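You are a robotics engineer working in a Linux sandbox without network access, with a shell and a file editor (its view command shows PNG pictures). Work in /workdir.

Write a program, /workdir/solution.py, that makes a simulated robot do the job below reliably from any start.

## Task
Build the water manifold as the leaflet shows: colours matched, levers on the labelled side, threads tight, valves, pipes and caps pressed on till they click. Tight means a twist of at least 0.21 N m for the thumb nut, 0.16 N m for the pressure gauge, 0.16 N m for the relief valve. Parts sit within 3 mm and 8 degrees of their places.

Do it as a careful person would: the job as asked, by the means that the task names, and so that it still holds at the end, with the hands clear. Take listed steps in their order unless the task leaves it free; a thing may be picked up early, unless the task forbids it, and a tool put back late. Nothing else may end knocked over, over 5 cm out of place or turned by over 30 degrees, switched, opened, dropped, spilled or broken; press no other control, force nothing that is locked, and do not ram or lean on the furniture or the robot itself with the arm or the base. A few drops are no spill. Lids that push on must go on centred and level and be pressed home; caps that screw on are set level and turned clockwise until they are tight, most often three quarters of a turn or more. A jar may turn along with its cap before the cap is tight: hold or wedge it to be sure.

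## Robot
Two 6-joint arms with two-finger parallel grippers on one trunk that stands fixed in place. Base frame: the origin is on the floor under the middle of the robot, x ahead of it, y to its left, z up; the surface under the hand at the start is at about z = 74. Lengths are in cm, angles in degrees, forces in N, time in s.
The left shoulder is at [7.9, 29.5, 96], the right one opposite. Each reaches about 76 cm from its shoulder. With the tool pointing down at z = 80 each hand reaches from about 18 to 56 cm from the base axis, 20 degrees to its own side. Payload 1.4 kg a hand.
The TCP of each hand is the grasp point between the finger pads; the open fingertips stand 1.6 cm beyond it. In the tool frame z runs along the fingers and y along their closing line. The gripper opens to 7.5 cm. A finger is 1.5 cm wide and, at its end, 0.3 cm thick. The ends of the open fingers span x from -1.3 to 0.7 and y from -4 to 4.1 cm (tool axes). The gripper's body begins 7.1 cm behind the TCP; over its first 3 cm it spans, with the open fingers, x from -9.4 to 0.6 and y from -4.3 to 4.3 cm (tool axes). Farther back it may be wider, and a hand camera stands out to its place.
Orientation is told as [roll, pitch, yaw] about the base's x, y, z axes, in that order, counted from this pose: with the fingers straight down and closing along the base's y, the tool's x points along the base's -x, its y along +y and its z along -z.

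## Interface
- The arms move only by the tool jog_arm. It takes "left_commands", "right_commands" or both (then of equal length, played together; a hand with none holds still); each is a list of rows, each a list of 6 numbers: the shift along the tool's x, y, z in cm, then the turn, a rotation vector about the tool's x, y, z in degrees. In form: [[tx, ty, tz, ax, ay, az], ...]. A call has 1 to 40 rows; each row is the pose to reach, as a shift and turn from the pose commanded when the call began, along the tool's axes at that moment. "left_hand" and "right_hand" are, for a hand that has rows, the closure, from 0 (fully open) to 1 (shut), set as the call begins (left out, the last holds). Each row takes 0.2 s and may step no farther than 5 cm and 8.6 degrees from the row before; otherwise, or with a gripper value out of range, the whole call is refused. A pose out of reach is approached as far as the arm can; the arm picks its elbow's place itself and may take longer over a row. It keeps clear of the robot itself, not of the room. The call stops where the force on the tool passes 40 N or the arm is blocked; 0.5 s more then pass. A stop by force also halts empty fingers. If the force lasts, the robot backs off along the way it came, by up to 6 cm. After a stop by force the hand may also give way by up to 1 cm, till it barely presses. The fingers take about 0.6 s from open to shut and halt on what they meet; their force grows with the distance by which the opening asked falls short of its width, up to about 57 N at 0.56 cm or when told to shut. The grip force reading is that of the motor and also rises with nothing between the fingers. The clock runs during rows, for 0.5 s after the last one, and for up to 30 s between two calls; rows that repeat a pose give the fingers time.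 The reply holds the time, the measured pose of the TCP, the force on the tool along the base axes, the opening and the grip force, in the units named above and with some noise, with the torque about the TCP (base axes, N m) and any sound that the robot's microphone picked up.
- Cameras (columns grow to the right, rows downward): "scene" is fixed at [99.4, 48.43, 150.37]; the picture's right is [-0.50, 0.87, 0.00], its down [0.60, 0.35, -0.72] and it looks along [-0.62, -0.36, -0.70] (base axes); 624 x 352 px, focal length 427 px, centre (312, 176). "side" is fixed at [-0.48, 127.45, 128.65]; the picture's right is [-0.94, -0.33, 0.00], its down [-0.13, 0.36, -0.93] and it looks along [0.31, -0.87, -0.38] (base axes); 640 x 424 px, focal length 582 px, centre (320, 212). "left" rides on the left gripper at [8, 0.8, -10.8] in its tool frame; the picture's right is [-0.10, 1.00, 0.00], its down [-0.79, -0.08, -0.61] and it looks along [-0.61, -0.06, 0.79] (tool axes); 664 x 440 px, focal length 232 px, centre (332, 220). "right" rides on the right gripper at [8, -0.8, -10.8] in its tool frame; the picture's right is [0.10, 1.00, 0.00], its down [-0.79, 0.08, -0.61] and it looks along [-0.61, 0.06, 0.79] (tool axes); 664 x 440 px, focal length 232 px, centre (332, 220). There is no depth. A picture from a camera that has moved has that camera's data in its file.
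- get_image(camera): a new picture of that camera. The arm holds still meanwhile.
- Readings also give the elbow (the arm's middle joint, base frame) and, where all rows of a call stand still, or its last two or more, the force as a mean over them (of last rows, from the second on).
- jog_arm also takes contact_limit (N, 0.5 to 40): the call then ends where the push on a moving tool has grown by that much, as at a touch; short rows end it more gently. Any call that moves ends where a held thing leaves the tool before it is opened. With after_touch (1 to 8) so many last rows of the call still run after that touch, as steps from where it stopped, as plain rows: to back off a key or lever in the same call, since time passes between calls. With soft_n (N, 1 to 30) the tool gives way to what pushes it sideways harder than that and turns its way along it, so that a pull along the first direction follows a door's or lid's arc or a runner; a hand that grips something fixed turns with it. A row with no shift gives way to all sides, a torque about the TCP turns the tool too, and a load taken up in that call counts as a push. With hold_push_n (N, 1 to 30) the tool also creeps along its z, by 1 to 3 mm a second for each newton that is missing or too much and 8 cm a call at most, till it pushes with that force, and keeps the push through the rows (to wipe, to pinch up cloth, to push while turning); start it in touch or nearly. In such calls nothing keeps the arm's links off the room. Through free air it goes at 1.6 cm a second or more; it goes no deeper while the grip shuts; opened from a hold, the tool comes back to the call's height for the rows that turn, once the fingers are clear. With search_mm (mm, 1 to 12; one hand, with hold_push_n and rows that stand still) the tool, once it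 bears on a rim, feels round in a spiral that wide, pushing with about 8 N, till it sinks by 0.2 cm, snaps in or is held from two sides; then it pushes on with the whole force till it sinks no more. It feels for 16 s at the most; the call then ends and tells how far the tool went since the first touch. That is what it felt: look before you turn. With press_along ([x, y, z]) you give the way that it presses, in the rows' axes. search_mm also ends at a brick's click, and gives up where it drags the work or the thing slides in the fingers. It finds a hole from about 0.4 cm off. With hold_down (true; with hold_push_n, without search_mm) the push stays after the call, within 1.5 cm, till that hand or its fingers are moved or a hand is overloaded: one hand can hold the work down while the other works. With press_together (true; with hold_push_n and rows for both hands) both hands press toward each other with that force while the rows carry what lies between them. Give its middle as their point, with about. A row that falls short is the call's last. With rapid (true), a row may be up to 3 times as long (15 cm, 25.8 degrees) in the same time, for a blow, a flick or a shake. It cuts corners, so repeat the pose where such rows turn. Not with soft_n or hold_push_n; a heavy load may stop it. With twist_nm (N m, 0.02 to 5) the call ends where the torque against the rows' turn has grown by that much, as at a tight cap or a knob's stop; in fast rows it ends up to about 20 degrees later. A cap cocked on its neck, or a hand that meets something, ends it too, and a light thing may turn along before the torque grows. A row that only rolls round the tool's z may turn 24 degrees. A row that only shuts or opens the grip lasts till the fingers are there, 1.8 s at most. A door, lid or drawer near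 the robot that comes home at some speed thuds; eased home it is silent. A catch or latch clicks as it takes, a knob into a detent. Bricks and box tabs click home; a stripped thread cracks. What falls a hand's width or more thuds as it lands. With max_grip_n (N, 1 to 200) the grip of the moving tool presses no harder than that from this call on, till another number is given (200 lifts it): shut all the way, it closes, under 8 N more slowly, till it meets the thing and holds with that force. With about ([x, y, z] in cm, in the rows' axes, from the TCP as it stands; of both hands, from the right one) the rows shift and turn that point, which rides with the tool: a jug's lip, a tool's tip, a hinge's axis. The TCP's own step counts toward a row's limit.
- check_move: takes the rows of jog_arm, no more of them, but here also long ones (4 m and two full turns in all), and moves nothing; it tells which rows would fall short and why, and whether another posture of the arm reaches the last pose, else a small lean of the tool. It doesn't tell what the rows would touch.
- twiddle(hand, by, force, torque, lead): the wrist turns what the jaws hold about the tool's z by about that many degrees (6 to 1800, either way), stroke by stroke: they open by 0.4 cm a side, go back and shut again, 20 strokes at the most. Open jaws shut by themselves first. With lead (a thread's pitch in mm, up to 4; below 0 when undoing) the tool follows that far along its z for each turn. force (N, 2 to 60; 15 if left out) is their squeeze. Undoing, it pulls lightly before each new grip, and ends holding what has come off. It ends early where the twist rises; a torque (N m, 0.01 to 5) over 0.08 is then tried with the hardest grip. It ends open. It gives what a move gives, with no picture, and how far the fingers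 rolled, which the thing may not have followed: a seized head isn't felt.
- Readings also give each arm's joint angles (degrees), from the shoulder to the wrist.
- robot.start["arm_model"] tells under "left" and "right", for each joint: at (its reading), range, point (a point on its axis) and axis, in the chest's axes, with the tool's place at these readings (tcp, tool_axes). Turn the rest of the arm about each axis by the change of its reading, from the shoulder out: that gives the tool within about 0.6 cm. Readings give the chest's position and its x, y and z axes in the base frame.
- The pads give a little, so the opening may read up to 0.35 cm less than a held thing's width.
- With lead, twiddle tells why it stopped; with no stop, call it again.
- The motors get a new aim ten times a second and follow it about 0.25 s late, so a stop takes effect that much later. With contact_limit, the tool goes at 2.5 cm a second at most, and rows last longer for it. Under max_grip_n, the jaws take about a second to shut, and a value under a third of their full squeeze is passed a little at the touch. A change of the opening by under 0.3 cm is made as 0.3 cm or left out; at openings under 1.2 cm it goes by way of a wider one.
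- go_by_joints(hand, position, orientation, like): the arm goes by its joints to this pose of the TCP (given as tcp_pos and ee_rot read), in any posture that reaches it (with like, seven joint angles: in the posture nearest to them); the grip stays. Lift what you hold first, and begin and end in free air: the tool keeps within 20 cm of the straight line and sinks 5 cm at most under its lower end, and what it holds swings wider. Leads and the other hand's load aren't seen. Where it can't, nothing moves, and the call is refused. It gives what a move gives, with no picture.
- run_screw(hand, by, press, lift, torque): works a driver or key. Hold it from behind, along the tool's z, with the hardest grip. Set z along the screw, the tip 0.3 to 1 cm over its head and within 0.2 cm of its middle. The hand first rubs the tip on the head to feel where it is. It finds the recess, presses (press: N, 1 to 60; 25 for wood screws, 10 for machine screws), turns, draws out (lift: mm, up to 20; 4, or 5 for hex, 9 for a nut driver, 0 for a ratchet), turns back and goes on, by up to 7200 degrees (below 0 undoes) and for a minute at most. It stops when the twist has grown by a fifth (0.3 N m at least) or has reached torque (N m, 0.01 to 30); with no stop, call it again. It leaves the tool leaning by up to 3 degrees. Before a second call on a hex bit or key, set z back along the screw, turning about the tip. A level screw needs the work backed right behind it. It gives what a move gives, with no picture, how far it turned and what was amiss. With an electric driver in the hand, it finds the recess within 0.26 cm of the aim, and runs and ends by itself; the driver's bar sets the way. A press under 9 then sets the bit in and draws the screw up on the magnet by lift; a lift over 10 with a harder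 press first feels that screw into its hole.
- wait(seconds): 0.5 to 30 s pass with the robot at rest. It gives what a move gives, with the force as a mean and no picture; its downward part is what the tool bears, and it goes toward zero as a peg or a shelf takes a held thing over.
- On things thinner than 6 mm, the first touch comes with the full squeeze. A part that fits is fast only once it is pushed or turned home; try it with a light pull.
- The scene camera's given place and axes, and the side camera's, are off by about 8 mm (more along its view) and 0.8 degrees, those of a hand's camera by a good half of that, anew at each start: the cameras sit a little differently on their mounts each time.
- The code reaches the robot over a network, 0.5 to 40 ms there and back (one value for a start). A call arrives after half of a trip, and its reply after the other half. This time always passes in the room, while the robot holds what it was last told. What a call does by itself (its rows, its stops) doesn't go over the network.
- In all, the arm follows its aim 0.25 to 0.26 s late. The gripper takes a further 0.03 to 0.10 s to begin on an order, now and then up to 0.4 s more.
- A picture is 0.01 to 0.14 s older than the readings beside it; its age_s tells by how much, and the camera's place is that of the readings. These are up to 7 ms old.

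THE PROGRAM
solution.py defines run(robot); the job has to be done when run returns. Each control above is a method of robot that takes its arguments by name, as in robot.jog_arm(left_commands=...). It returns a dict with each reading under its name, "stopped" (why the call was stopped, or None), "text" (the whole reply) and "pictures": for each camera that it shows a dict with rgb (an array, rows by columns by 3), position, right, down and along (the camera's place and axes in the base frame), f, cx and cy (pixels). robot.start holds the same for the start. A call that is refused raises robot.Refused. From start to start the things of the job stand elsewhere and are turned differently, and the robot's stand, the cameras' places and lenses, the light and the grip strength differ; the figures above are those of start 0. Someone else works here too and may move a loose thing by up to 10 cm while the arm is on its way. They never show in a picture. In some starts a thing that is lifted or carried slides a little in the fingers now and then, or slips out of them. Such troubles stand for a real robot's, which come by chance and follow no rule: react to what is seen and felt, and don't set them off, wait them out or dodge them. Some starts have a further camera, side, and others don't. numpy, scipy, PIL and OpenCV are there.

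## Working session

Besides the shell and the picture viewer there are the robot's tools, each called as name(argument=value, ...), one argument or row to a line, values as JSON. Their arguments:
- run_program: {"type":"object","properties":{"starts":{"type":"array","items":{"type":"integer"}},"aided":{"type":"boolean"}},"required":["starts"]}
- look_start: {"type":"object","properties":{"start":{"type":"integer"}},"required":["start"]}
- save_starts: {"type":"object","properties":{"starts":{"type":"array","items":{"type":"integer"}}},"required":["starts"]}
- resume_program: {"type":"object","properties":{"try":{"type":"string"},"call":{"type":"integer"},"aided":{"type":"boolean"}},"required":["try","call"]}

Start 0 reads:
time: 0.0
left_tcp_pos: [32.91, 21.9, 95.7]
left_ee_rot: [0.2, -0.2, 0.0]
left_ft_force: [-0.4, 0.2, 0.3]
left_moment: [0.03, 0.01, -0.02]
left_width: 7.5
left_gripper_force: 0.0
left_joint angles: [14.6, 11.3, 0.0, 97.3, 71.3, 90.2, 14.6]
left_elbow: [12.89, 28.2, 121.91]
right_tcp_pos: [32.27, -8.74, 95.71]
right_ee_rot: [-0.1, -0.3, 0.2]
right_ft_force: [-0.4, 0.2, -0.2]
right_moment: [-0.02, -0.01, -0.01]
right_width: 7.5
right_gripper_force: 0.0
right_joint angles: [34.9, 22.4, 0.0, 82.9, 74.6, 90.3, 34.7]
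right_elbow: [15.89, -23.1, 120.4]
chest position: [-0.0, 0.01, 96.0]
chest axes: [[1.0, -0.0004, 0.0], [0.0004, 1.0, 0.0], [0.0, 0.0, 1.0]]
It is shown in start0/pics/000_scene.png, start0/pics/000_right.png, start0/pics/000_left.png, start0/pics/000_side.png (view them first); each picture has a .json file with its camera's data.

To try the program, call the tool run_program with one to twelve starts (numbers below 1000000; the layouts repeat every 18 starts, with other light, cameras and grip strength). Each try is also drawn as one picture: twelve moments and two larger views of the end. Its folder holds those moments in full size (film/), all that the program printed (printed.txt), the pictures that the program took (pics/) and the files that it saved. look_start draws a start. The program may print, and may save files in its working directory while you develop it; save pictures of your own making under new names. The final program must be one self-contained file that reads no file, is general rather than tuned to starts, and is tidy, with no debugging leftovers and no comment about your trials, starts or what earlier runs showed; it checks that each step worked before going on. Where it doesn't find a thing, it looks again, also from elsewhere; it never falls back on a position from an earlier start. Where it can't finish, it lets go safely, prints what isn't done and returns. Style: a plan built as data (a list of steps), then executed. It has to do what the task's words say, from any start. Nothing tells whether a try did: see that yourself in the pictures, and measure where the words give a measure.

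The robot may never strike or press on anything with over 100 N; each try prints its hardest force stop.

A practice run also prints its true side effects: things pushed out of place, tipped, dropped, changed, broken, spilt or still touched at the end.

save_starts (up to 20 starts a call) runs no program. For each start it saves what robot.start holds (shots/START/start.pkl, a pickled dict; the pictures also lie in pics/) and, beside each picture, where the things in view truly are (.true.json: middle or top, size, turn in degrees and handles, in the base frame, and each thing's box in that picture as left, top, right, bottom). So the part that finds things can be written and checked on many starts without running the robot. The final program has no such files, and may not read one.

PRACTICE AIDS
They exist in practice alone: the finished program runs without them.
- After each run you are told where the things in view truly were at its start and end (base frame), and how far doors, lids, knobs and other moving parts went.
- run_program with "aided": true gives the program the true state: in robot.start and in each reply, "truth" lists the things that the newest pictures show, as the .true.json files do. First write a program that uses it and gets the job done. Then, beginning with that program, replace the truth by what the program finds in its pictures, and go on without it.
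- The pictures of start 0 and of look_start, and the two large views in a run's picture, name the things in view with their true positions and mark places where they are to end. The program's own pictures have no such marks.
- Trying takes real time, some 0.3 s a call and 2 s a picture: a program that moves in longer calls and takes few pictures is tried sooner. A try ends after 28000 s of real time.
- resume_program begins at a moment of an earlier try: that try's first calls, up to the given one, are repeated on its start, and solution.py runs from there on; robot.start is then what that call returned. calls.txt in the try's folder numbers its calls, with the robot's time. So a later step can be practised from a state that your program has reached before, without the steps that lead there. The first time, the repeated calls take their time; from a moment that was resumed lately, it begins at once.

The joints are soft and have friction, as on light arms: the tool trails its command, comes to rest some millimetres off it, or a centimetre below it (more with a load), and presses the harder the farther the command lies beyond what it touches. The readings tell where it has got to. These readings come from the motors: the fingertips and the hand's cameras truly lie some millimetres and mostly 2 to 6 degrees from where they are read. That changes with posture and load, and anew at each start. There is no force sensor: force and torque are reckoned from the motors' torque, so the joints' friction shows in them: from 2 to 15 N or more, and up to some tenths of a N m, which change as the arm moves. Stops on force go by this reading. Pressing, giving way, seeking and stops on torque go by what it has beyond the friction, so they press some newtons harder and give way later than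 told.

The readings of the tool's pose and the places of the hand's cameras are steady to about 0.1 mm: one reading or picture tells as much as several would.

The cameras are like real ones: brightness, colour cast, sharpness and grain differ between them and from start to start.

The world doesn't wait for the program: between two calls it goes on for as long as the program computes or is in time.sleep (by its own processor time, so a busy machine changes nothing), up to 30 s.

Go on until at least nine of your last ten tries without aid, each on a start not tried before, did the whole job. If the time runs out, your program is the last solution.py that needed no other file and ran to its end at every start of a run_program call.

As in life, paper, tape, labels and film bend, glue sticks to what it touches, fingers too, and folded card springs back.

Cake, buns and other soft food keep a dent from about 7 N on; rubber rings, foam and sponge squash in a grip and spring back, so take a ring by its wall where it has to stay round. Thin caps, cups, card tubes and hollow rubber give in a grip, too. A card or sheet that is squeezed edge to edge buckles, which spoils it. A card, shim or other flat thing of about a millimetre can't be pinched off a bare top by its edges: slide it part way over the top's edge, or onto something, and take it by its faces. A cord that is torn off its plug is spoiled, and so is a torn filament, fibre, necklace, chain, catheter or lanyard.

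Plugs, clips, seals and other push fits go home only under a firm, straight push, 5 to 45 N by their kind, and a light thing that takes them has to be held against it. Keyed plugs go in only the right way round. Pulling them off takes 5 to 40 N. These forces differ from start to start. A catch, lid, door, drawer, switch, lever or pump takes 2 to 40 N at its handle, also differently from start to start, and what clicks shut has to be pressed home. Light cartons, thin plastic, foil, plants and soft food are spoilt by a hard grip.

```bash
cd /workdir; ls -laR . | head -60; nproc; free -g; python3 -c "import cv2, scipy, numpy; print(cv2.__version__, scipy.__version__, numpy.__version__)"; python3 --version
```

```text
.:
total 16
drwxr-xr-x  4 agent agent 4096 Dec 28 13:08 .
drwxr-xr-x 22 root  root  4096 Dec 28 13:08 ..
drwxr-xr-x  2 agent agent 4096 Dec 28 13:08 pics
drwxr-xr-x  3 agent agent 4096 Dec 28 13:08 start0

./pics:
total 8
drwxr-xr-x 2 agent agent 4096 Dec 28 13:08 .
drwxr-xr-x 4 agent agent 4096 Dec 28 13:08 ..

./start0:
total 12
drwxr-xr-x 3 agent agent 4096 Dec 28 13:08 .
drwxr-xr-x 4 agent agent 4096 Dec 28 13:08 ..
drwxr-xr-x 2 agent agent 4096 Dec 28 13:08 pics

./start0/pics:
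total 1644
drwxr-xr-x 2 agent agent   4096 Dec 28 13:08 .
drwxr-xr-x 3 agent agent   4096 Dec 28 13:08 ..
-rw-r--r-- 1 agent agent    193 Jan  1  1970 000_left.json
-rw-r--r-- 1 agent agent 459306 Jan  1  1970 000_left.png
-rw-r--r-- 1 agent agent    197 Jan  1  1970 000_right.json
-rw-r--r-- 1 agent agent 422699 Jan  1  1970 000_right.png
-rw-r--r-- 1 agent agent    195 Jan  1  1970 000_scene.json
-rw-r--r-- 1 agent agent 380455 Jan  1  1970 000_scene.png
-rw-r--r-- 1 agent agent    198 Jan  1  1970 000_side.json
-rw-r--r-- 1 agent agent 387411 Jan  1  1970 000_side.png
2
               total        used        free      shared  buff/cache   available
Mem:               3           0           3           0           0           3
Swap:              0           0           0
4.12.0 1.16.1 2.3.5
Python 3.13.15
```

View /workdir/start0/pics/000_scene.png

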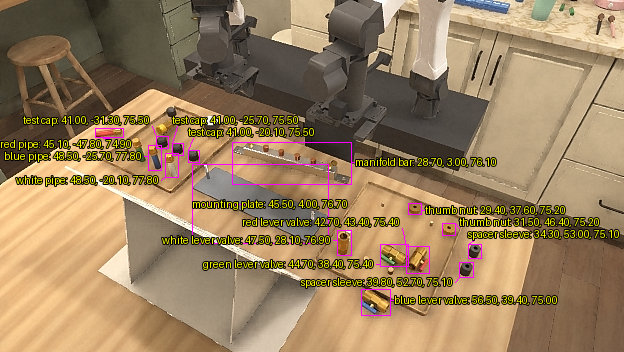

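View /workdir/start0/pics/000_right.png

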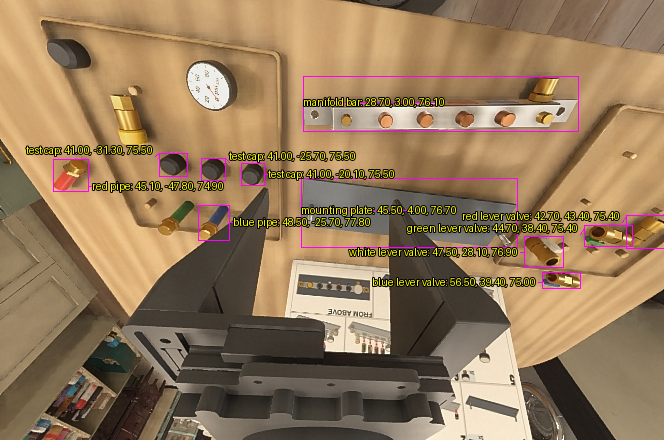

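View /workdir/start0/pics/000_left.png

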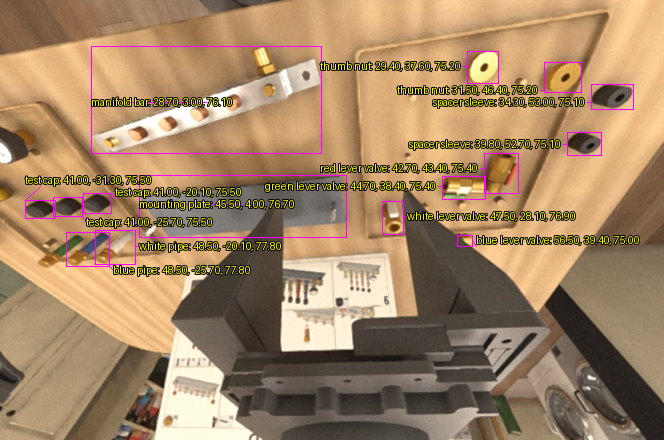

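View /workdir/start0/pics/000_side.png

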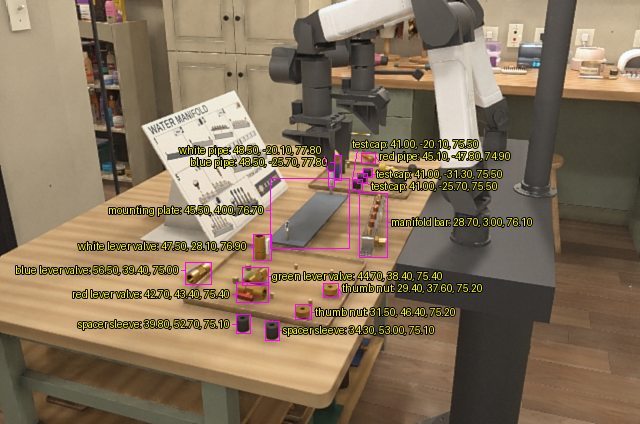

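save_starts(
  starts=[0,1,2,3,4,5,6,7,8,9,10,11,12,13,14,15,16,17],
)

```text
shots/0: start.pkl, pics/000_scene.true.json, pics/000_right.true.json, pics/000_left.true.json, pics/000_side.true.json
shots/1: start.pkl, pics/000_scene.true.json, pics/000_right.true.json, pics/000_left.true.json, pics/000_side.true.json
shots/2: start.pkl, pics/000_scene.true.json, pics/000_right.true.json, pics/000_left.true.json, pics/000_side.true.json
shots/3: start.pkl, pics/000_scene.true.json, pics/000_right.true.json, pics/000_left.true.json, pics/000_side.true.json
shots/4: start.pkl, pics/000_scene.true.json, pics/000_right.true.json, pics/000_left.true.json, pics/000_side.true.json
shots/5: start.pkl, pics/000_scene.true.json, pics/000_right.true.json, pics/000_left.true.json, pics/000_side.true.json
shots/6: start.pkl, pics/000_scene.true.json, pics/000_right.true.json, pics/000_left.true.json, pics/000_side.true.json
shots/7: start.pkl, pics/000_scene.true.json, pics/000_right.true.json, pics/000_left.true.json, pics/000_side.true.json
shots/8: start.pkl, pics/000_scene.true.json, pics/000_right.true.json, pics/000_left.true.json, pics/000_side.true.json
shots/9: start.pkl, pics/000_scene.true.json, pics/000_right.true.json, pics/000_left.true.json, pics/000_side.true.json
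shots/10: start.pkl, pics/000_scene.true.json, pics/000_right.true.json, pics/000_left.true.json, pics/000_side.true.json
shots/11: start.pkl, pics/000_scene.true.json, pics/000_right.true.json, pics/000_left.true.json, pics/000_side.true.json
shots/12: start.pkl, pics/000_scene.true.json, pics/000_right.true.json, pics/000_left.true.json, pics/000_side.true.json
shots/13: start.pkl, pics/000_scene.true.json, pics/000_right.true.json, pics/000_left.true.json, pics/000_side.true.json
shots/14: start.pkl, pics/000_scene.true.json, pics/000_right.true.json, pics/000_left.true.json, pics/000_side.true.json
shots/15: start.pkl, pics/000_scene.true.json, pics/000_right.true.json, pics/000_left.true.json, pics/000_side.true.json
shots/16: start.pkl, pics/000_scene.true.json, pics/000_right.true.json, pics/000_left.true.json, pics/000_side.true.json
shots/17: start.pkl, pics/000_scene.true.json, pics/000_right.true.json, pics/000_left.true.json, pics/000_side.true.json
```

```bash
cd /workdir; cat start0/pics/*.json; ls -R shots | head -40
```

```text
{"position": [24.91, 22.68, 106.47], "right": [0.0976, 0.9953, 0.0023], "down": [0.786, -0.0785, 0.6132], "along": [0.6104, -0.0581, -0.79], "f": 232.4, "cx": 332.0, "cy": 220.0, "age_s": 0.04}{"position": [24.26, -9.43, 106.39], "right": [-0.1016, 0.9949, -0.0033], "down": [0.7842, 0.0821, 0.6151], "along": [0.6121, 0.0599, -0.7884], "f": 232.4, "cx": 332.0, "cy": 220.0, "age_s": 0.049}{"position": [99.4, 48.43, 150.37], "right": [-0.4971, 0.8677, 0.0], "down": [0.6044, 0.3463, -0.7174], "along": [-0.6225, -0.3567, -0.6966], "f": 426.6, "cx": 312.0, "cy": 176.0, "age_s": 0.045}{"position": [-0.48, 127.45, 128.65], "right": [-0.9425, -0.3343, 0.0], "down": [-0.1261, 0.3556, -0.9261], "along": [0.3096, -0.8728, -0.3773], "f": 582.5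, "cx": 320.0, "cy": 212.0, "age_s": 0.085}shots:
0
1
10
11
12
13
14
15
16
17
2
3
4
5
6
7
8
9

shots/0:
pics
start.pkl

shots/0/pics:
000_left.json
000_left.png
000_left.true.json
000_right.json
000_right.png
000_right.true.json
000_scene.json
000_scene.png
000_scene.true.json
000_side.json
000_side.png
000_side.true.json

shots/1:
pics
```

```bash
cd /workdir; cat shots/0/pics/000_scene.true.json; echo; python3 -c "
import pickle
d=pickle.load(open('shots/0/start.pkl','rb'))
for k,v in d.items():
    if k=='pictures':
        for c,p in v.items(): print(c,{a:(b.shape if a=='rgb' else b) for a,b in p.items()})
    else: print(k,':',v)
"
```

```text
{"time_s": 0.0, "things": [{"name": "mounting plate", "centre": [45.5, 4.0, 76.7], "size": [33.6, 9.0, 5.5], "yaw": -90.0, "tilt": 0, "foot_top_z": [74.0, 79.5], "box": [192, 164, 328, 243]}, {"name": "manifold bar", "centre": [28.7, 3.0, 76.1], "size": [33.2, 5.2, 4.3], "yaw": -82.0, "tilt": 0, "foot_top_z": [74.0, 78.3], "box": [232, 142, 351, 184]}, {"name": "spacer sleeve", "centre": [34.3, 53.0, 75.1], "size": [2.2, 2.2, 2.2], "yaw": -124.0, "tilt": 0, "foot_top_z": [74.0, 76.2], "box": [468, 244, 481, 258]}, {"name": "spacer sleeve", "centre": [39.8, 52.7, 75.1], "size": [2.2, 2.2, 2.2], "yaw": 149.0, "tilt": 0, "foot_top_z": [74.0, 76.2], "box": [459, 262, 473, 277]}, {"name": "thumb nut", "centre": [31.5, 46.4, 75.2], "size": [2.8, 2.8, 1.6], "yaw": -84.0, "tilt": 0, "foot_top_z": [74.4, 76.0], "box": [442, 223, 455, 235]}, {"name": "thumb nut", "centre": [29.4, 37.6, 75.2], "size": [2.8, 2.8, 1.6], "yaw": 178.0, "tilt": 0, "foot_top_z": [74.4, 76.0], "box": [408, 203, 421, 214]}, {"name": "blue lever valve", "centre": [56.5, 39.4, 75.0], "size": [2.4, 3.5, 5.0], "yaw": -8.0, "tilt": 90, "foot_top_z": [73.4, 76.6], "box":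 [361, 289, 390, 315]}, {"name": "blue pipe", "centre": [48.5, -25.7, 77.8], "size": [2.3, 2.0, 6.9], "yaw": -90.0, "tilt": 0, "foot_top_z": [74.4, 81.3], "box": [148, 145, 161, 170]}, {"name": "test cap", "centre": [41.0, -20.1, 75.5], "size": [2.7, 2.7, 2.2], "yaw": -90.0, "tilt": 0, "foot_top_z": [74.4, 76.6], "box": [188, 150, 199, 162]}, {"name": "red lever valve", "centre": [42.7, 43.4, 75.4], "size": [2.4, 3.5, 5.0], "yaw": 85.0, "tilt": 90, "foot_top_z": [73.8, 77.0], "box": [406, 246, 429, 273]}, {"name": "red pipe", "centre": [45.1, -47.8, 74.9], "size": [2.3, 2.0, 6.9], "yaw": -139.0, "tilt": 88, "foot_top_z": [73.8, 76.1], "box": [95, 128, 123, 137]}, {"name": "test cap", "centre": [41.0, -25.7, 75.5], "size": [2.7, 2.7, 2.2], "yaw": -90.0, "tilt": 0, "foot_top_z": [74.4, 76.6], "box": [172, 143, 183, 155]}, {"name": "white lever valve", "centre": [47.5, 28.1, 76.9], "size": [2.4, 3.5, 5.0], "yaw": -90.0, "tilt": 0, "foot_top_z": [74.4, 79.4], "box": [337, 230, 351, 255]}, {"name": "white pipe", "centre": [48.5, -20.1, 77.8], "size": [2.3, 2.0, 6.9], "yaw": -90.0, "tilt": 0, "foot_top_z": [74.4, 81.3], "box": [165, 153, 178, 177]}, {"name": "test cap", "centre": [41.0, -31.3, 75.5], "size": [2.7, 2.7, 2.2], "yaw": -90.0, "tilt": 0, "foot_top_z": [74.4, 76.6], "box": [156, 136, 168, 148]}, {"name": "green lever valve", "centre": [44.7, 38.4, 75.4], "size": [2.4, 3.5, 5.0], "yaw": -9.0, "tilt": 90, "foot_top_z": [73.8, 77.0], "box": [380, 244, 408, 266]}]}
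stopped : None
text : time: 0.0
left_tcp_pos: [32.91, 21.9, 95.7]
left_ee_rot: [0.2, -0.2, 0.0]
left_ft_force: [-0.4, 0.2, 0.3]
left_moment: [0.03, 0.01, -0.02]
left_width: 7.5
left_gripper_force: 0.0
left_joint angles: [14.6, 11.3, 0.0, 97.3, 71.3, 90.2, 14.6]
left_elbow: [12.89, 28.2, 121.91]
right_tcp_pos: [32.27, -8.74, 95.71]
right_ee_rot: [-0.1, -0.3, 0.2]
right_ft_force: [-0.4, 0.2, -0.2]
right_moment: [-0.02, -0.01, -0.01]
right_width: 7.5
right_gripper_force: 0.0
right_joint angles: [34.9, 22.4, 0.0, 82.9, 74.6, 90.3, 34.7]
right_elbow: [15.89, -23.1, 120.4]
chest position: [-0.0, 0.01, 96.0]
chest axes: [[1.0, -0.0004, 0.0], [0.0004, 1.0, 0.0], [0.0, 0.0, 1.0]]
time : 0.0
left_tcp_pos : [32.91, 21.9, 95.7]
left_ee_rot : [0.2, -0.2, 0.0]
left_ft_force : [-0.4, 0.2, 0.3]
left_moment : [0.03, 0.01, -0.02]
left_width : 7.5
left_gripper_force : 0.0
left_joint angles : [14.6, 11.3, 0.0, 97.3, 71.3, 90.2, 14.6]
left_elbow : [12.89, 28.2, 121.91]
right_tcp_pos : [32.27, -8.74, 95.71]
right_ee_rot : [-0.1, -0.3, 0.2]
right_ft_force : [-0.4, 0.2, -0.2]
right_moment : [-0.02, -0.01, -0.01]
right_width : 7.5
right_gripper_force : 0.0
right_joint angles : [34.9, 22.4, 0.0, 82.9, 74.6, 90.3, 34.7]
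right_elbow : [15.89, -23.1, 120.4]
chest position : [-0.0, 0.01, 96.0]
chest axes : [[1.0, -0.0004, 0.0], [0.0004, 1.0, 0.0], [0.0, 0.0, 1.0]]
scene {'position': array([ 99.4 ,  48.43, 150.37]), 'right': array([-0.4971,  0.8677,  0.    ]), 'down': array([ 0.6044,  0.3463, -0.7174]), 'along': array([-0.6225, -0.3567, -0.6966]), 'f': 426.6, 'cx': 312.0, 'cy': 176.0, 'age_s': 0.045, 'rgb': (352, 624, 3)}
right {'position': array([ 24.26,  -9.43, 106.39]), 'right': array([-0.1016,  0.9949, -0.0033]), 'down': array([0.7842, 0.0821, 0.6151]), 'along': array([ 0.6121,  0.0599, -0.7884]), 'f': 232.4, 'cx': 332.0, 'cy': 220.0, 'age_s': 0.049, 'rgb': (440, 664, 3)}
left {'position': array([ 24.91,  22.68, 106.47]), 'right': array([0.0976, 0.9953, 0.0023]), 'down': array([ 0.786 , -0.0785,  0.6132]), 'along': array([ 0.6104, -0.0581, -0.79  ]), 'f': 232.4, 'cx': 332.0, 'cy': 220.0, 'age_s': 0.04, 'rgb': (440, 664, 3)}
side {'position': array([ -0.48, 127.45, 128.65]), 'right': array([-0.9425, -0.3343,  0.    ]), 'down': array([-0.1261,  0.3556, -0.9261]), 'along': array([ 0.3096, -0.8728, -0.3773]), 'f': 582.5, 'cx': 320.0, 'cy': 212.0, 'age_s': 0.085, 'rgb': (424, 640, 3)}
arm_model : {'left': {'at': [14.58, 11.27, 0.01, 97.34, 71.29, 90.21, 14.55], 'range': [[-148.0, 173.0], [-88.0, 118.0], [0.0, 0.0], [2.0, 175.0], [-88.0, 88.0], [2.0, 178.0], [-118.0, 118.0]], 'point': [[6.0, 30.0, -4.09], [7.93, 29.49, 0.0], [7.93, 29.49, 0.0], [12.93, 28.2, 25.89], [37.25, 21.87, 23.76], [41.09, 20.87, 16.37], [37.27, 21.88, 12.83]], 'axis': [[0.0, 0.0, -1.0], [0.2517, 0.9678, 0.0], [0.0, 0.0, 0.0], [0.2517, 0.9678, 0.0], [0.2517, 0.9678, 0.0], [0.9678, -0.2517, 0.0018], [-0.0026, -0.003, 1.0]], 'slides': [False, False, False, False, False, False, False], 'tcp': [32.91, 21.92, -0.28], 'tool_axes':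 [[-1.0, 0.0004, -0.0026], [0.0004, 1.0, 0.003], [0.0026, 0.003, -1.0]]}, 'right': {'at': [34.89, 22.37, 0.0, 82.86, 74.6, 90.27, 34.66], 'range': [[-148.0, 173.0], [-88.0, 118.0], [0.0, 0.0], [2.0, 175.0], [-88.0, 88.0], [2.0, 178.0], [-118.0, 118.0]], 'point': [[6.0, -30.0, -4.09], [7.64, -28.85, 0.0], [7.64, -28.85, 0.0], [15.88, -23.11, 24.41], [36.56, -8.68, 23.77], [39.82, -6.41, 16.38], [36.6, -8.68, 12.84]], 'axis': [[0.0, 0.0, 1.0], [-0.5721, 0.8202, 0.0], [0.0, 0.0, 0.0], [-0.5721, 0.8202, 0.0], [-0.5721, 0.8202, 0.0], [-0.8202, -0.5721, -0.0031], [0.0052, -0.0021, -1.0]], 'slides': [False, False, False, False, False, False, False], 'tcp': [32.27, -8.72, -0.28], 'tool_axes': [[-1.0, -0.0041, -0.0052], [-0.0041, 1.0, -0.0021], [0.0052, -0.0021, -1.0]]}}
```

```bash
cd /workdir; mkdir -p tmp; python3 -c "
import cv2
for c in ['scene','side','left','right']:
    im=cv2.imread(f'shots/0/pics/000_{c}.png'); cv2.imwrite(f'tmp/{c}.png',cv2.resize(im,None,fx=2.4,fy=2.4,interpolation=cv2.INTER_CUBIC))
"
```

```text
(no output)
```

View /workdir/tmp/side.png

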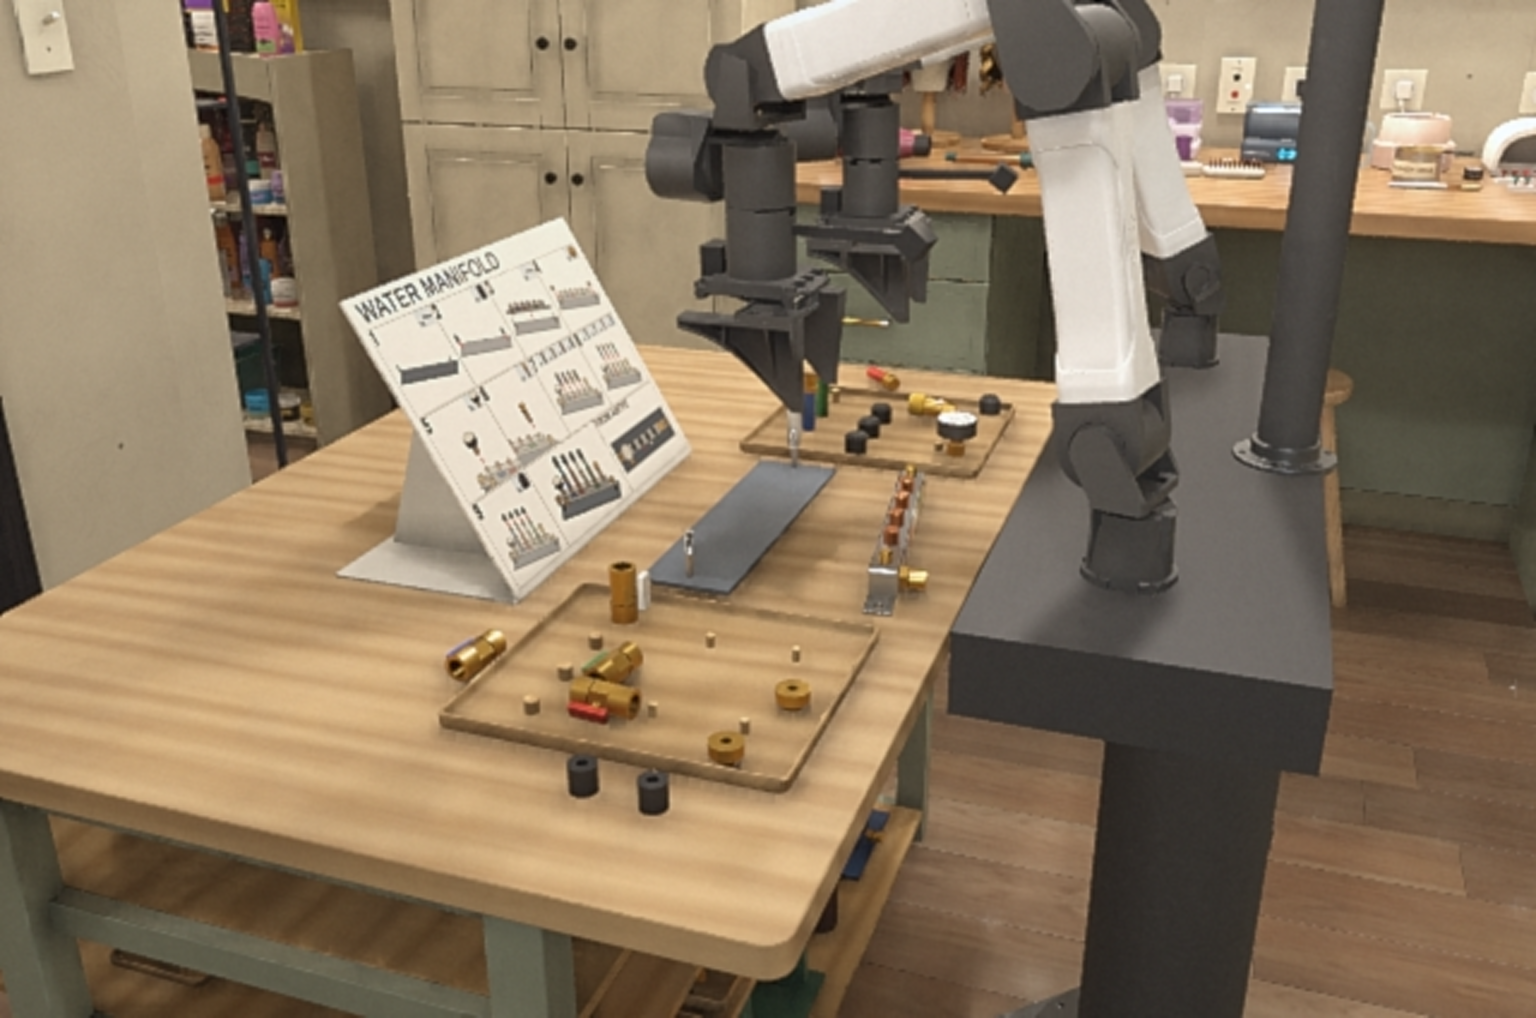

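View /workdir/tmp/right.png

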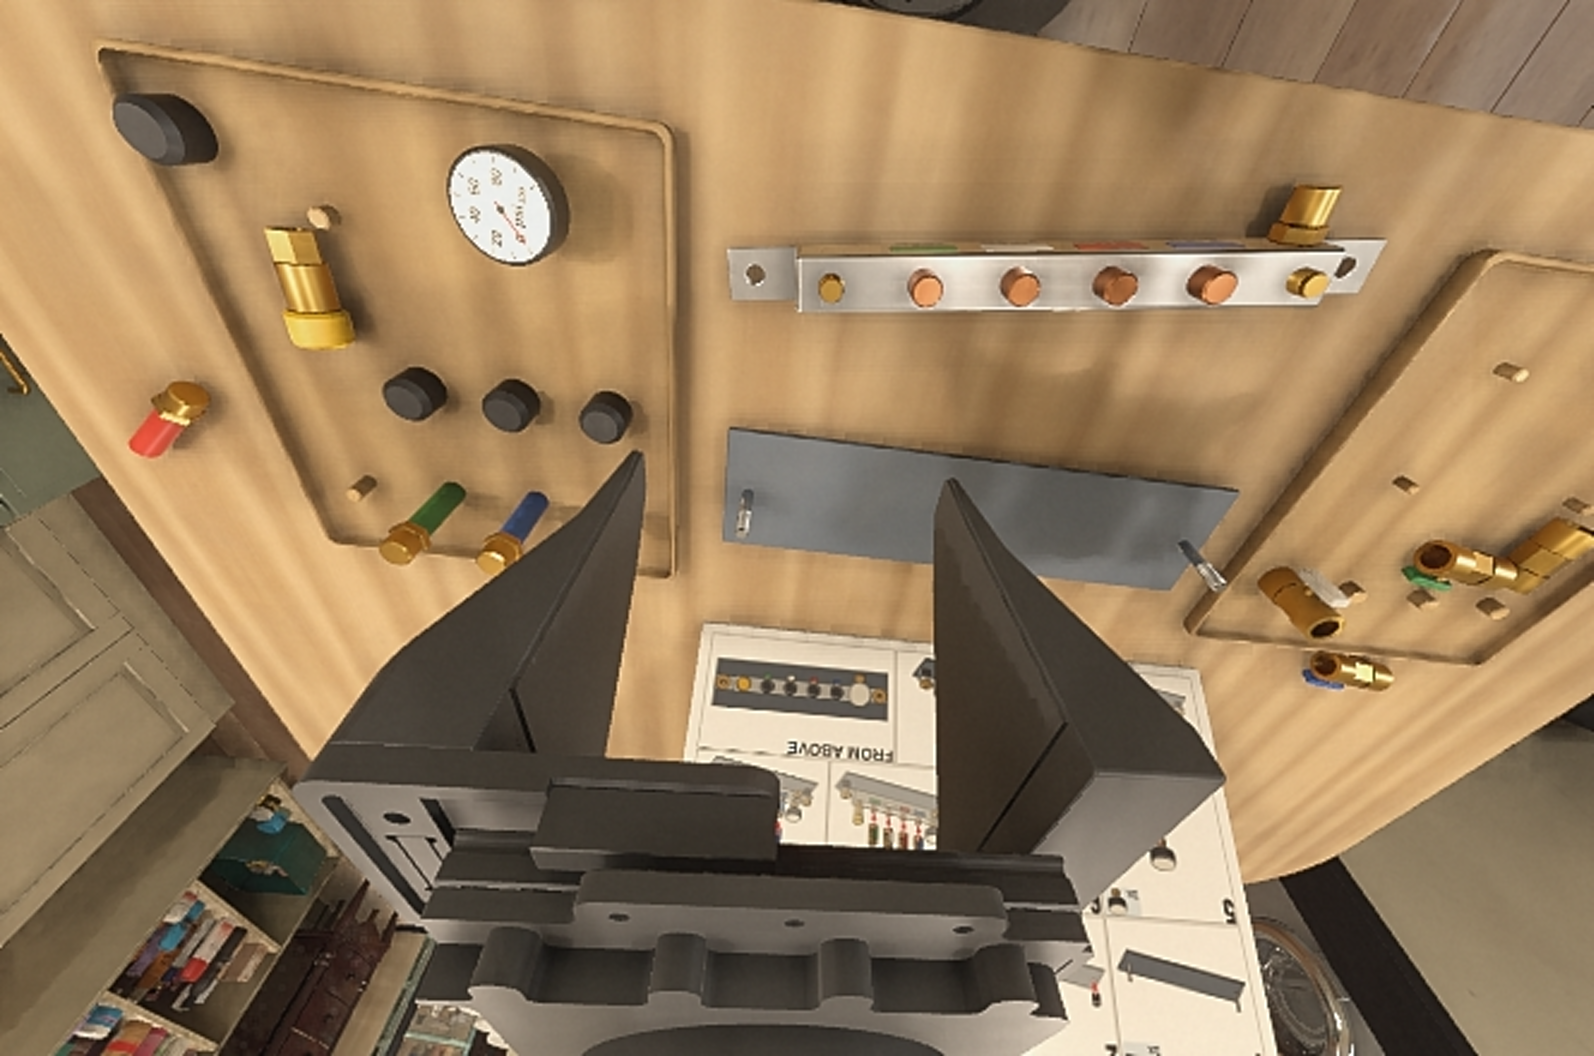

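View /workdir/tmp/left.png

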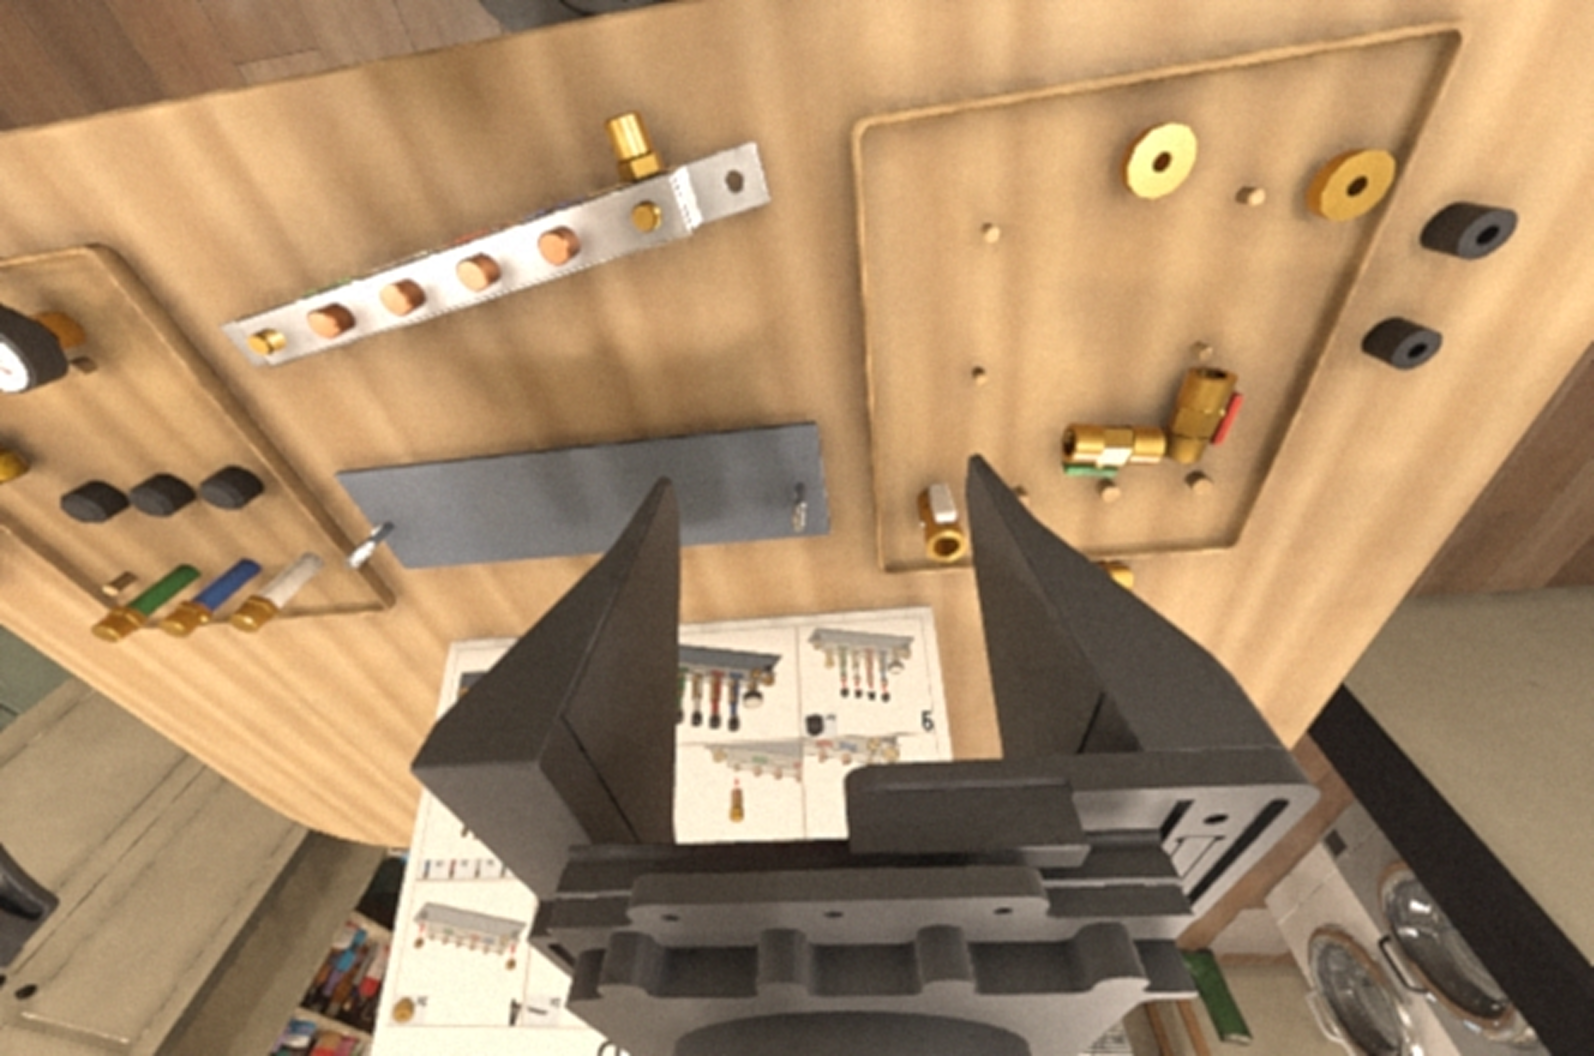

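View /workdir/tmp/scene.png

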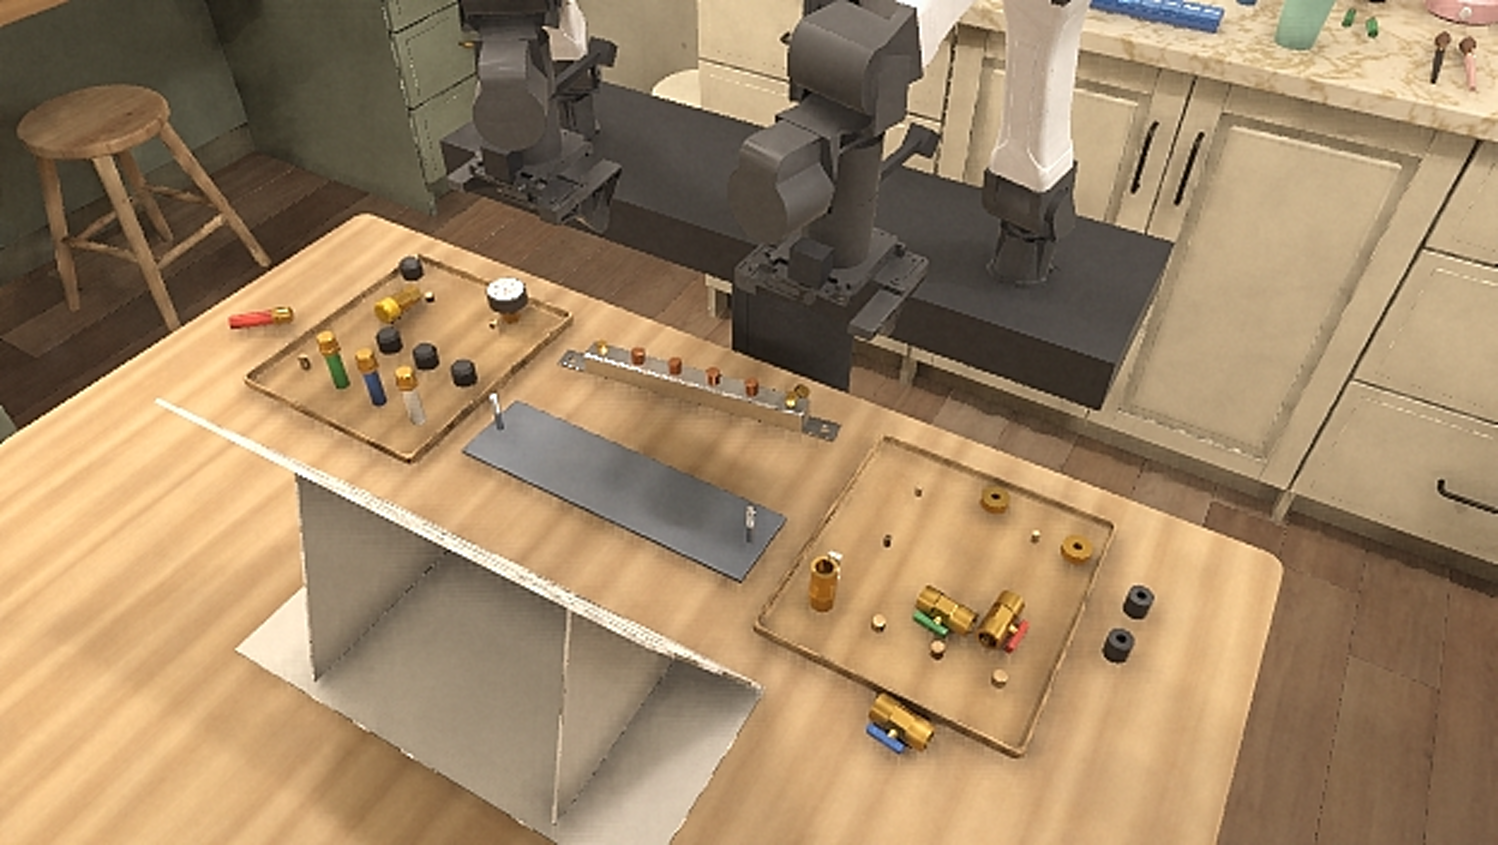

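```bash
cd /workdir; python3 -c "
import cv2, numpy as np
for k in range(3):
    ims=[]
    for s in range(6*k,6*k+6):
        im=cv2.imread(f'shots/{s}/pics/000_scene.png'); im=cv2.resize(im,(936,528),interpolation=cv2.INTER_CUBIC); cv2.putText(im,str(s),(10,30),0,1,(0,255,255),2); ims.append(im)
    cv2.imwrite(f'tmp/m{k}.png',np.vstack([np.hstack(ims[i:i+2]) for i in (0,2,4)]))
"; ls shots/*/pics/000_side.png | wc -l
python3 - <<'E'
import json,glob
for s in range(18):
    T={}
    for f in glob.glob(f'/workdir/shots/{s}/pics/*.true.json'):
        for t in json.load(open(f))['things']:
            T[(t['name'],tuple(t['centre']))]=t
    print(s,len(T))
    if s<3:
        for k in sorted(T): t=T[k]; print('   ',t['name'],t['centre'],t['size'],t['yaw'],t['tilt'],{a:b for a,b in t.items() if a not in('name','centre','size','yaw','tilt','box')})
E
```

```text
18
0 16
    blue lever valve [56.5, 39.4, 75.0] [2.4, 3.5, 5.0] -8.0 90 {'foot_top_z': [73.4, 76.6]}
    blue pipe [48.5, -25.7, 77.8] [2.3, 2.0, 6.9] -90.0 0 {'foot_top_z': [74.4, 81.3]}
    green lever valve [44.7, 38.4, 75.4] [2.4, 3.5, 5.0] -9.0 90 {'foot_top_z': [73.8, 77.0]}
    manifold bar [28.7, 3.0, 76.1] [33.2, 5.2, 4.3] -82.0 0 {'foot_top_z': [74.0, 78.3]}
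    mounting plate [45.5, 4.0, 76.7] [33.6, 9.0, 5.5] -90.0 0 {'foot_top_z': [74.0, 79.5]}
    red lever valve [42.7, 43.4, 75.4] [2.4, 3.5, 5.0] 85.0 90 {'foot_top_z': [73.8, 77.0]}
    red pipe [45.1, -47.8, 74.9] [2.3, 2.0, 6.9] -139.0 88 {'foot_top_z': [73.8, 76.1]}
    spacer sleeve [34.3, 53.0, 75.1] [2.2, 2.2, 2.2] -124.0 0 {'foot_top_z': [74.0, 76.2]}
    spacer sleeve [39.8, 52.7, 75.1] [2.2, 2.2, 2.2] 149.0 0 {'foot_top_z': [74.0, 76.2]}
    test cap [41.0, -31.3, 75.5] [2.7, 2.7, 2.2] -90.0 0 {'foot_top_z': [74.4, 76.6]}
    test cap [41.0, -25.7, 75.5] [2.7, 2.7, 2.2] -90.0 0 {'foot_top_z': [74.4, 76.6]}
    test cap [41.0, -20.1, 75.5] [2.7, 2.7, 2.2] -90.0 0 {'foot_top_z': [74.4, 76.6]}
    thumb nut [29.4, 37.6, 75.2] [2.8, 2.8, 1.6] 178.0 0 {'foot_top_z': [74.4, 76.0]}
    thumb nut [31.5, 46.4, 75.2] [2.8, 2.8, 1.6] -84.0 0 {'foot_top_z': [74.4, 76.0]}
    white lever valve [47.5, 28.1, 76.9] [2.4, 3.5, 5.0] -90.0 0 {'foot_top_z': [74.4, 79.4]}
    white pipe [48.5, -20.1, 77.8] [2.3, 2.0, 6.9] -90.0 0 {'foot_top_z': [74.4, 81.3]}
1 16
    blue lever valve [37.5, 28.7, 76.9] [2.4, 3.5, 5.0] -90.0 0 {'foot_top_z': [74.4, 79.4]}
    blue pipe [38.5, -30.7, 77.8] [2.3, 2.0, 6.9] -90.0 0 {'foot_top_z': [74.4, 81.3]}
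    green lever valve [49.3, 37.7, 75.0] [2.4, 3.5, 5.0] 16.0 90 {'foot_top_z': [73.4, 76.6]}
    manifold bar [19.0, -1.6, 76.1] [33.2, 5.2, 4.3] -90.0 0 {'foot_top_z': [74.0, 78.3]}
    mounting plate [35.5, -1.0, 76.7] [33.6, 9.0, 5.5] -90.0 0 {'foot_top_z': [74.0, 79.5]}
    red lever valve [36.1, 35.5, 75.4] [2.4, 3.5, 5.0] -89.0 90 {'foot_top_z': [73.8, 77.0]}
    red pipe [35.5, -49.4, 74.9] [2.3, 2.0, 6.9] -87.0 88 {'foot_top_z': [73.8, 76.1]}
    spacer sleeve [18.2, 46.2, 75.1] [2.2, 2.2, 2.2] 6.0 0 {'foot_top_z': [74.0, 76.2]}
    spacer sleeve [19.4, 41.5, 75.5] [2.2, 2.2, 2.2] 74.0 0 {'foot_top_z': [74.4, 76.6]}
    test cap [26.4, -40.9, 75.5] [2.7, 2.7, 2.2] 89.0 0 {'foot_top_z': [74.4, 76.6]}
    test cap [31.0, -36.3, 75.5] [2.7, 2.7, 2.2] -90.0 0 {'foot_top_z': [74.4, 76.6]}
    test cap [31.0, -25.1, 75.5] [2.7, 2.7, 2.2] -90.0 0 {'foot_top_z': [74.4, 76.6]}
    thumb nut [27.3, 32.7, 75.2] [2.8, 2.8, 1.6] -155.0 0 {'foot_top_z': [74.4, 76.0]}
    thumb nut [31.3, 40.3, 75.2] [2.8, 2.8, 1.6] 115.0 0 {'foot_top_z': [74.4, 76.0]}
    white lever valve [37.5, 23.1, 76.9] [2.4, 3.5, 5.0] -90.0 0 {'foot_top_z': [74.4, 79.4]}
    white pipe [38.5, -25.1, 77.8] [2.3, 2.0, 6.9] -90.0 0 {'foot_top_z': [74.4, 81.3]}
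2 16
    blue lever valve [43.3, 49.5, 75.4] [2.4, 3.5, 5.0] 137.0 90 {'foot_top_z': [73.8, 77.0]}
    blue pipe [48.5, -20.7, 77.8] [2.3, 2.0, 6.9] -90.0 0 {'foot_top_z': [74.4, 81.3]}
    green lever valve [43.0, 43.2, 75.4] [2.4, 3.5, 5.0] -80.0 90 {'foot_top_z': [73.8, 77.0]}
    manifold bar [28.1, 7.8, 76.1] [33.2, 5.2, 4.3] -96.0 0 {'foot_top_z': [74.0, 78.3]}
    mounting plate [45.5, 9.0, 76.7] [33.6, 9.0, 5.5] -90.0 0 {'foot_top_z': [74.0, 79.5]}
    red lever valve [51.2, 45.1, 75.4] [2.4, 3.5, 5.0] -177.0 90 {'foot_top_z': [73.8, 77.0]}
    red pipe [35.5, -34.2, 75.3] [2.3, 2.0, 6.9] -87.0 88 {'foot_top_z': [74.2, 76.5]}
    spacer sleeve [30.0, 39.3, 75.5] [2.2, 2.2, 2.2] -118.0 0 {'foot_top_z': [74.4, 76.6]}
    spacer sleeve [36.3, 43.0, 75.5] [2.2, 2.2, 2.2] -61.0 0 {'foot_top_z': [74.4, 76.6]}
    test cap [35.4, -29.9, 75.5] [2.7, 2.7, 2.2] -6.0 0 {'foot_top_z': [74.4, 76.6]}
    test cap [41.0, -15.1, 75.5] [2.7, 2.7, 2.2] -90.0 0 {'foot_top_z': [74.4, 76.6]}
    test cap [43.9, -29.6, 75.5] [2.7, 2.7, 2.2] 58.0 0 {'foot_top_z': [74.4, 76.6]}
    thumb nut [39.0, 35.5, 75.2] [2.8, 2.8, 1.6] -90.0 0 {'foot_top_z': [74.4, 76.0]}
    thumb nut [39.5, 55.4, 74.8] [2.8, 2.8, 1.6] -109.0 0 {'foot_top_z': [74.0, 75.6]}
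    white lever valve [59.7, 39.4, 75.0] [2.4, 3.5, 5.0] -125.0 90 {'foot_top_z': [73.4, 76.6]}
    white pipe [48.5, -15.1, 77.8] [2.3, 2.0, 6.9] -90.0 0 {'foot_top_z': [74.4, 81.3]}
3 16
4 16
5 16
6 16
7 16
8 16
9 16
10 16
11 16
12 16
13 16
14 16
15 16
16 16
17 16
```

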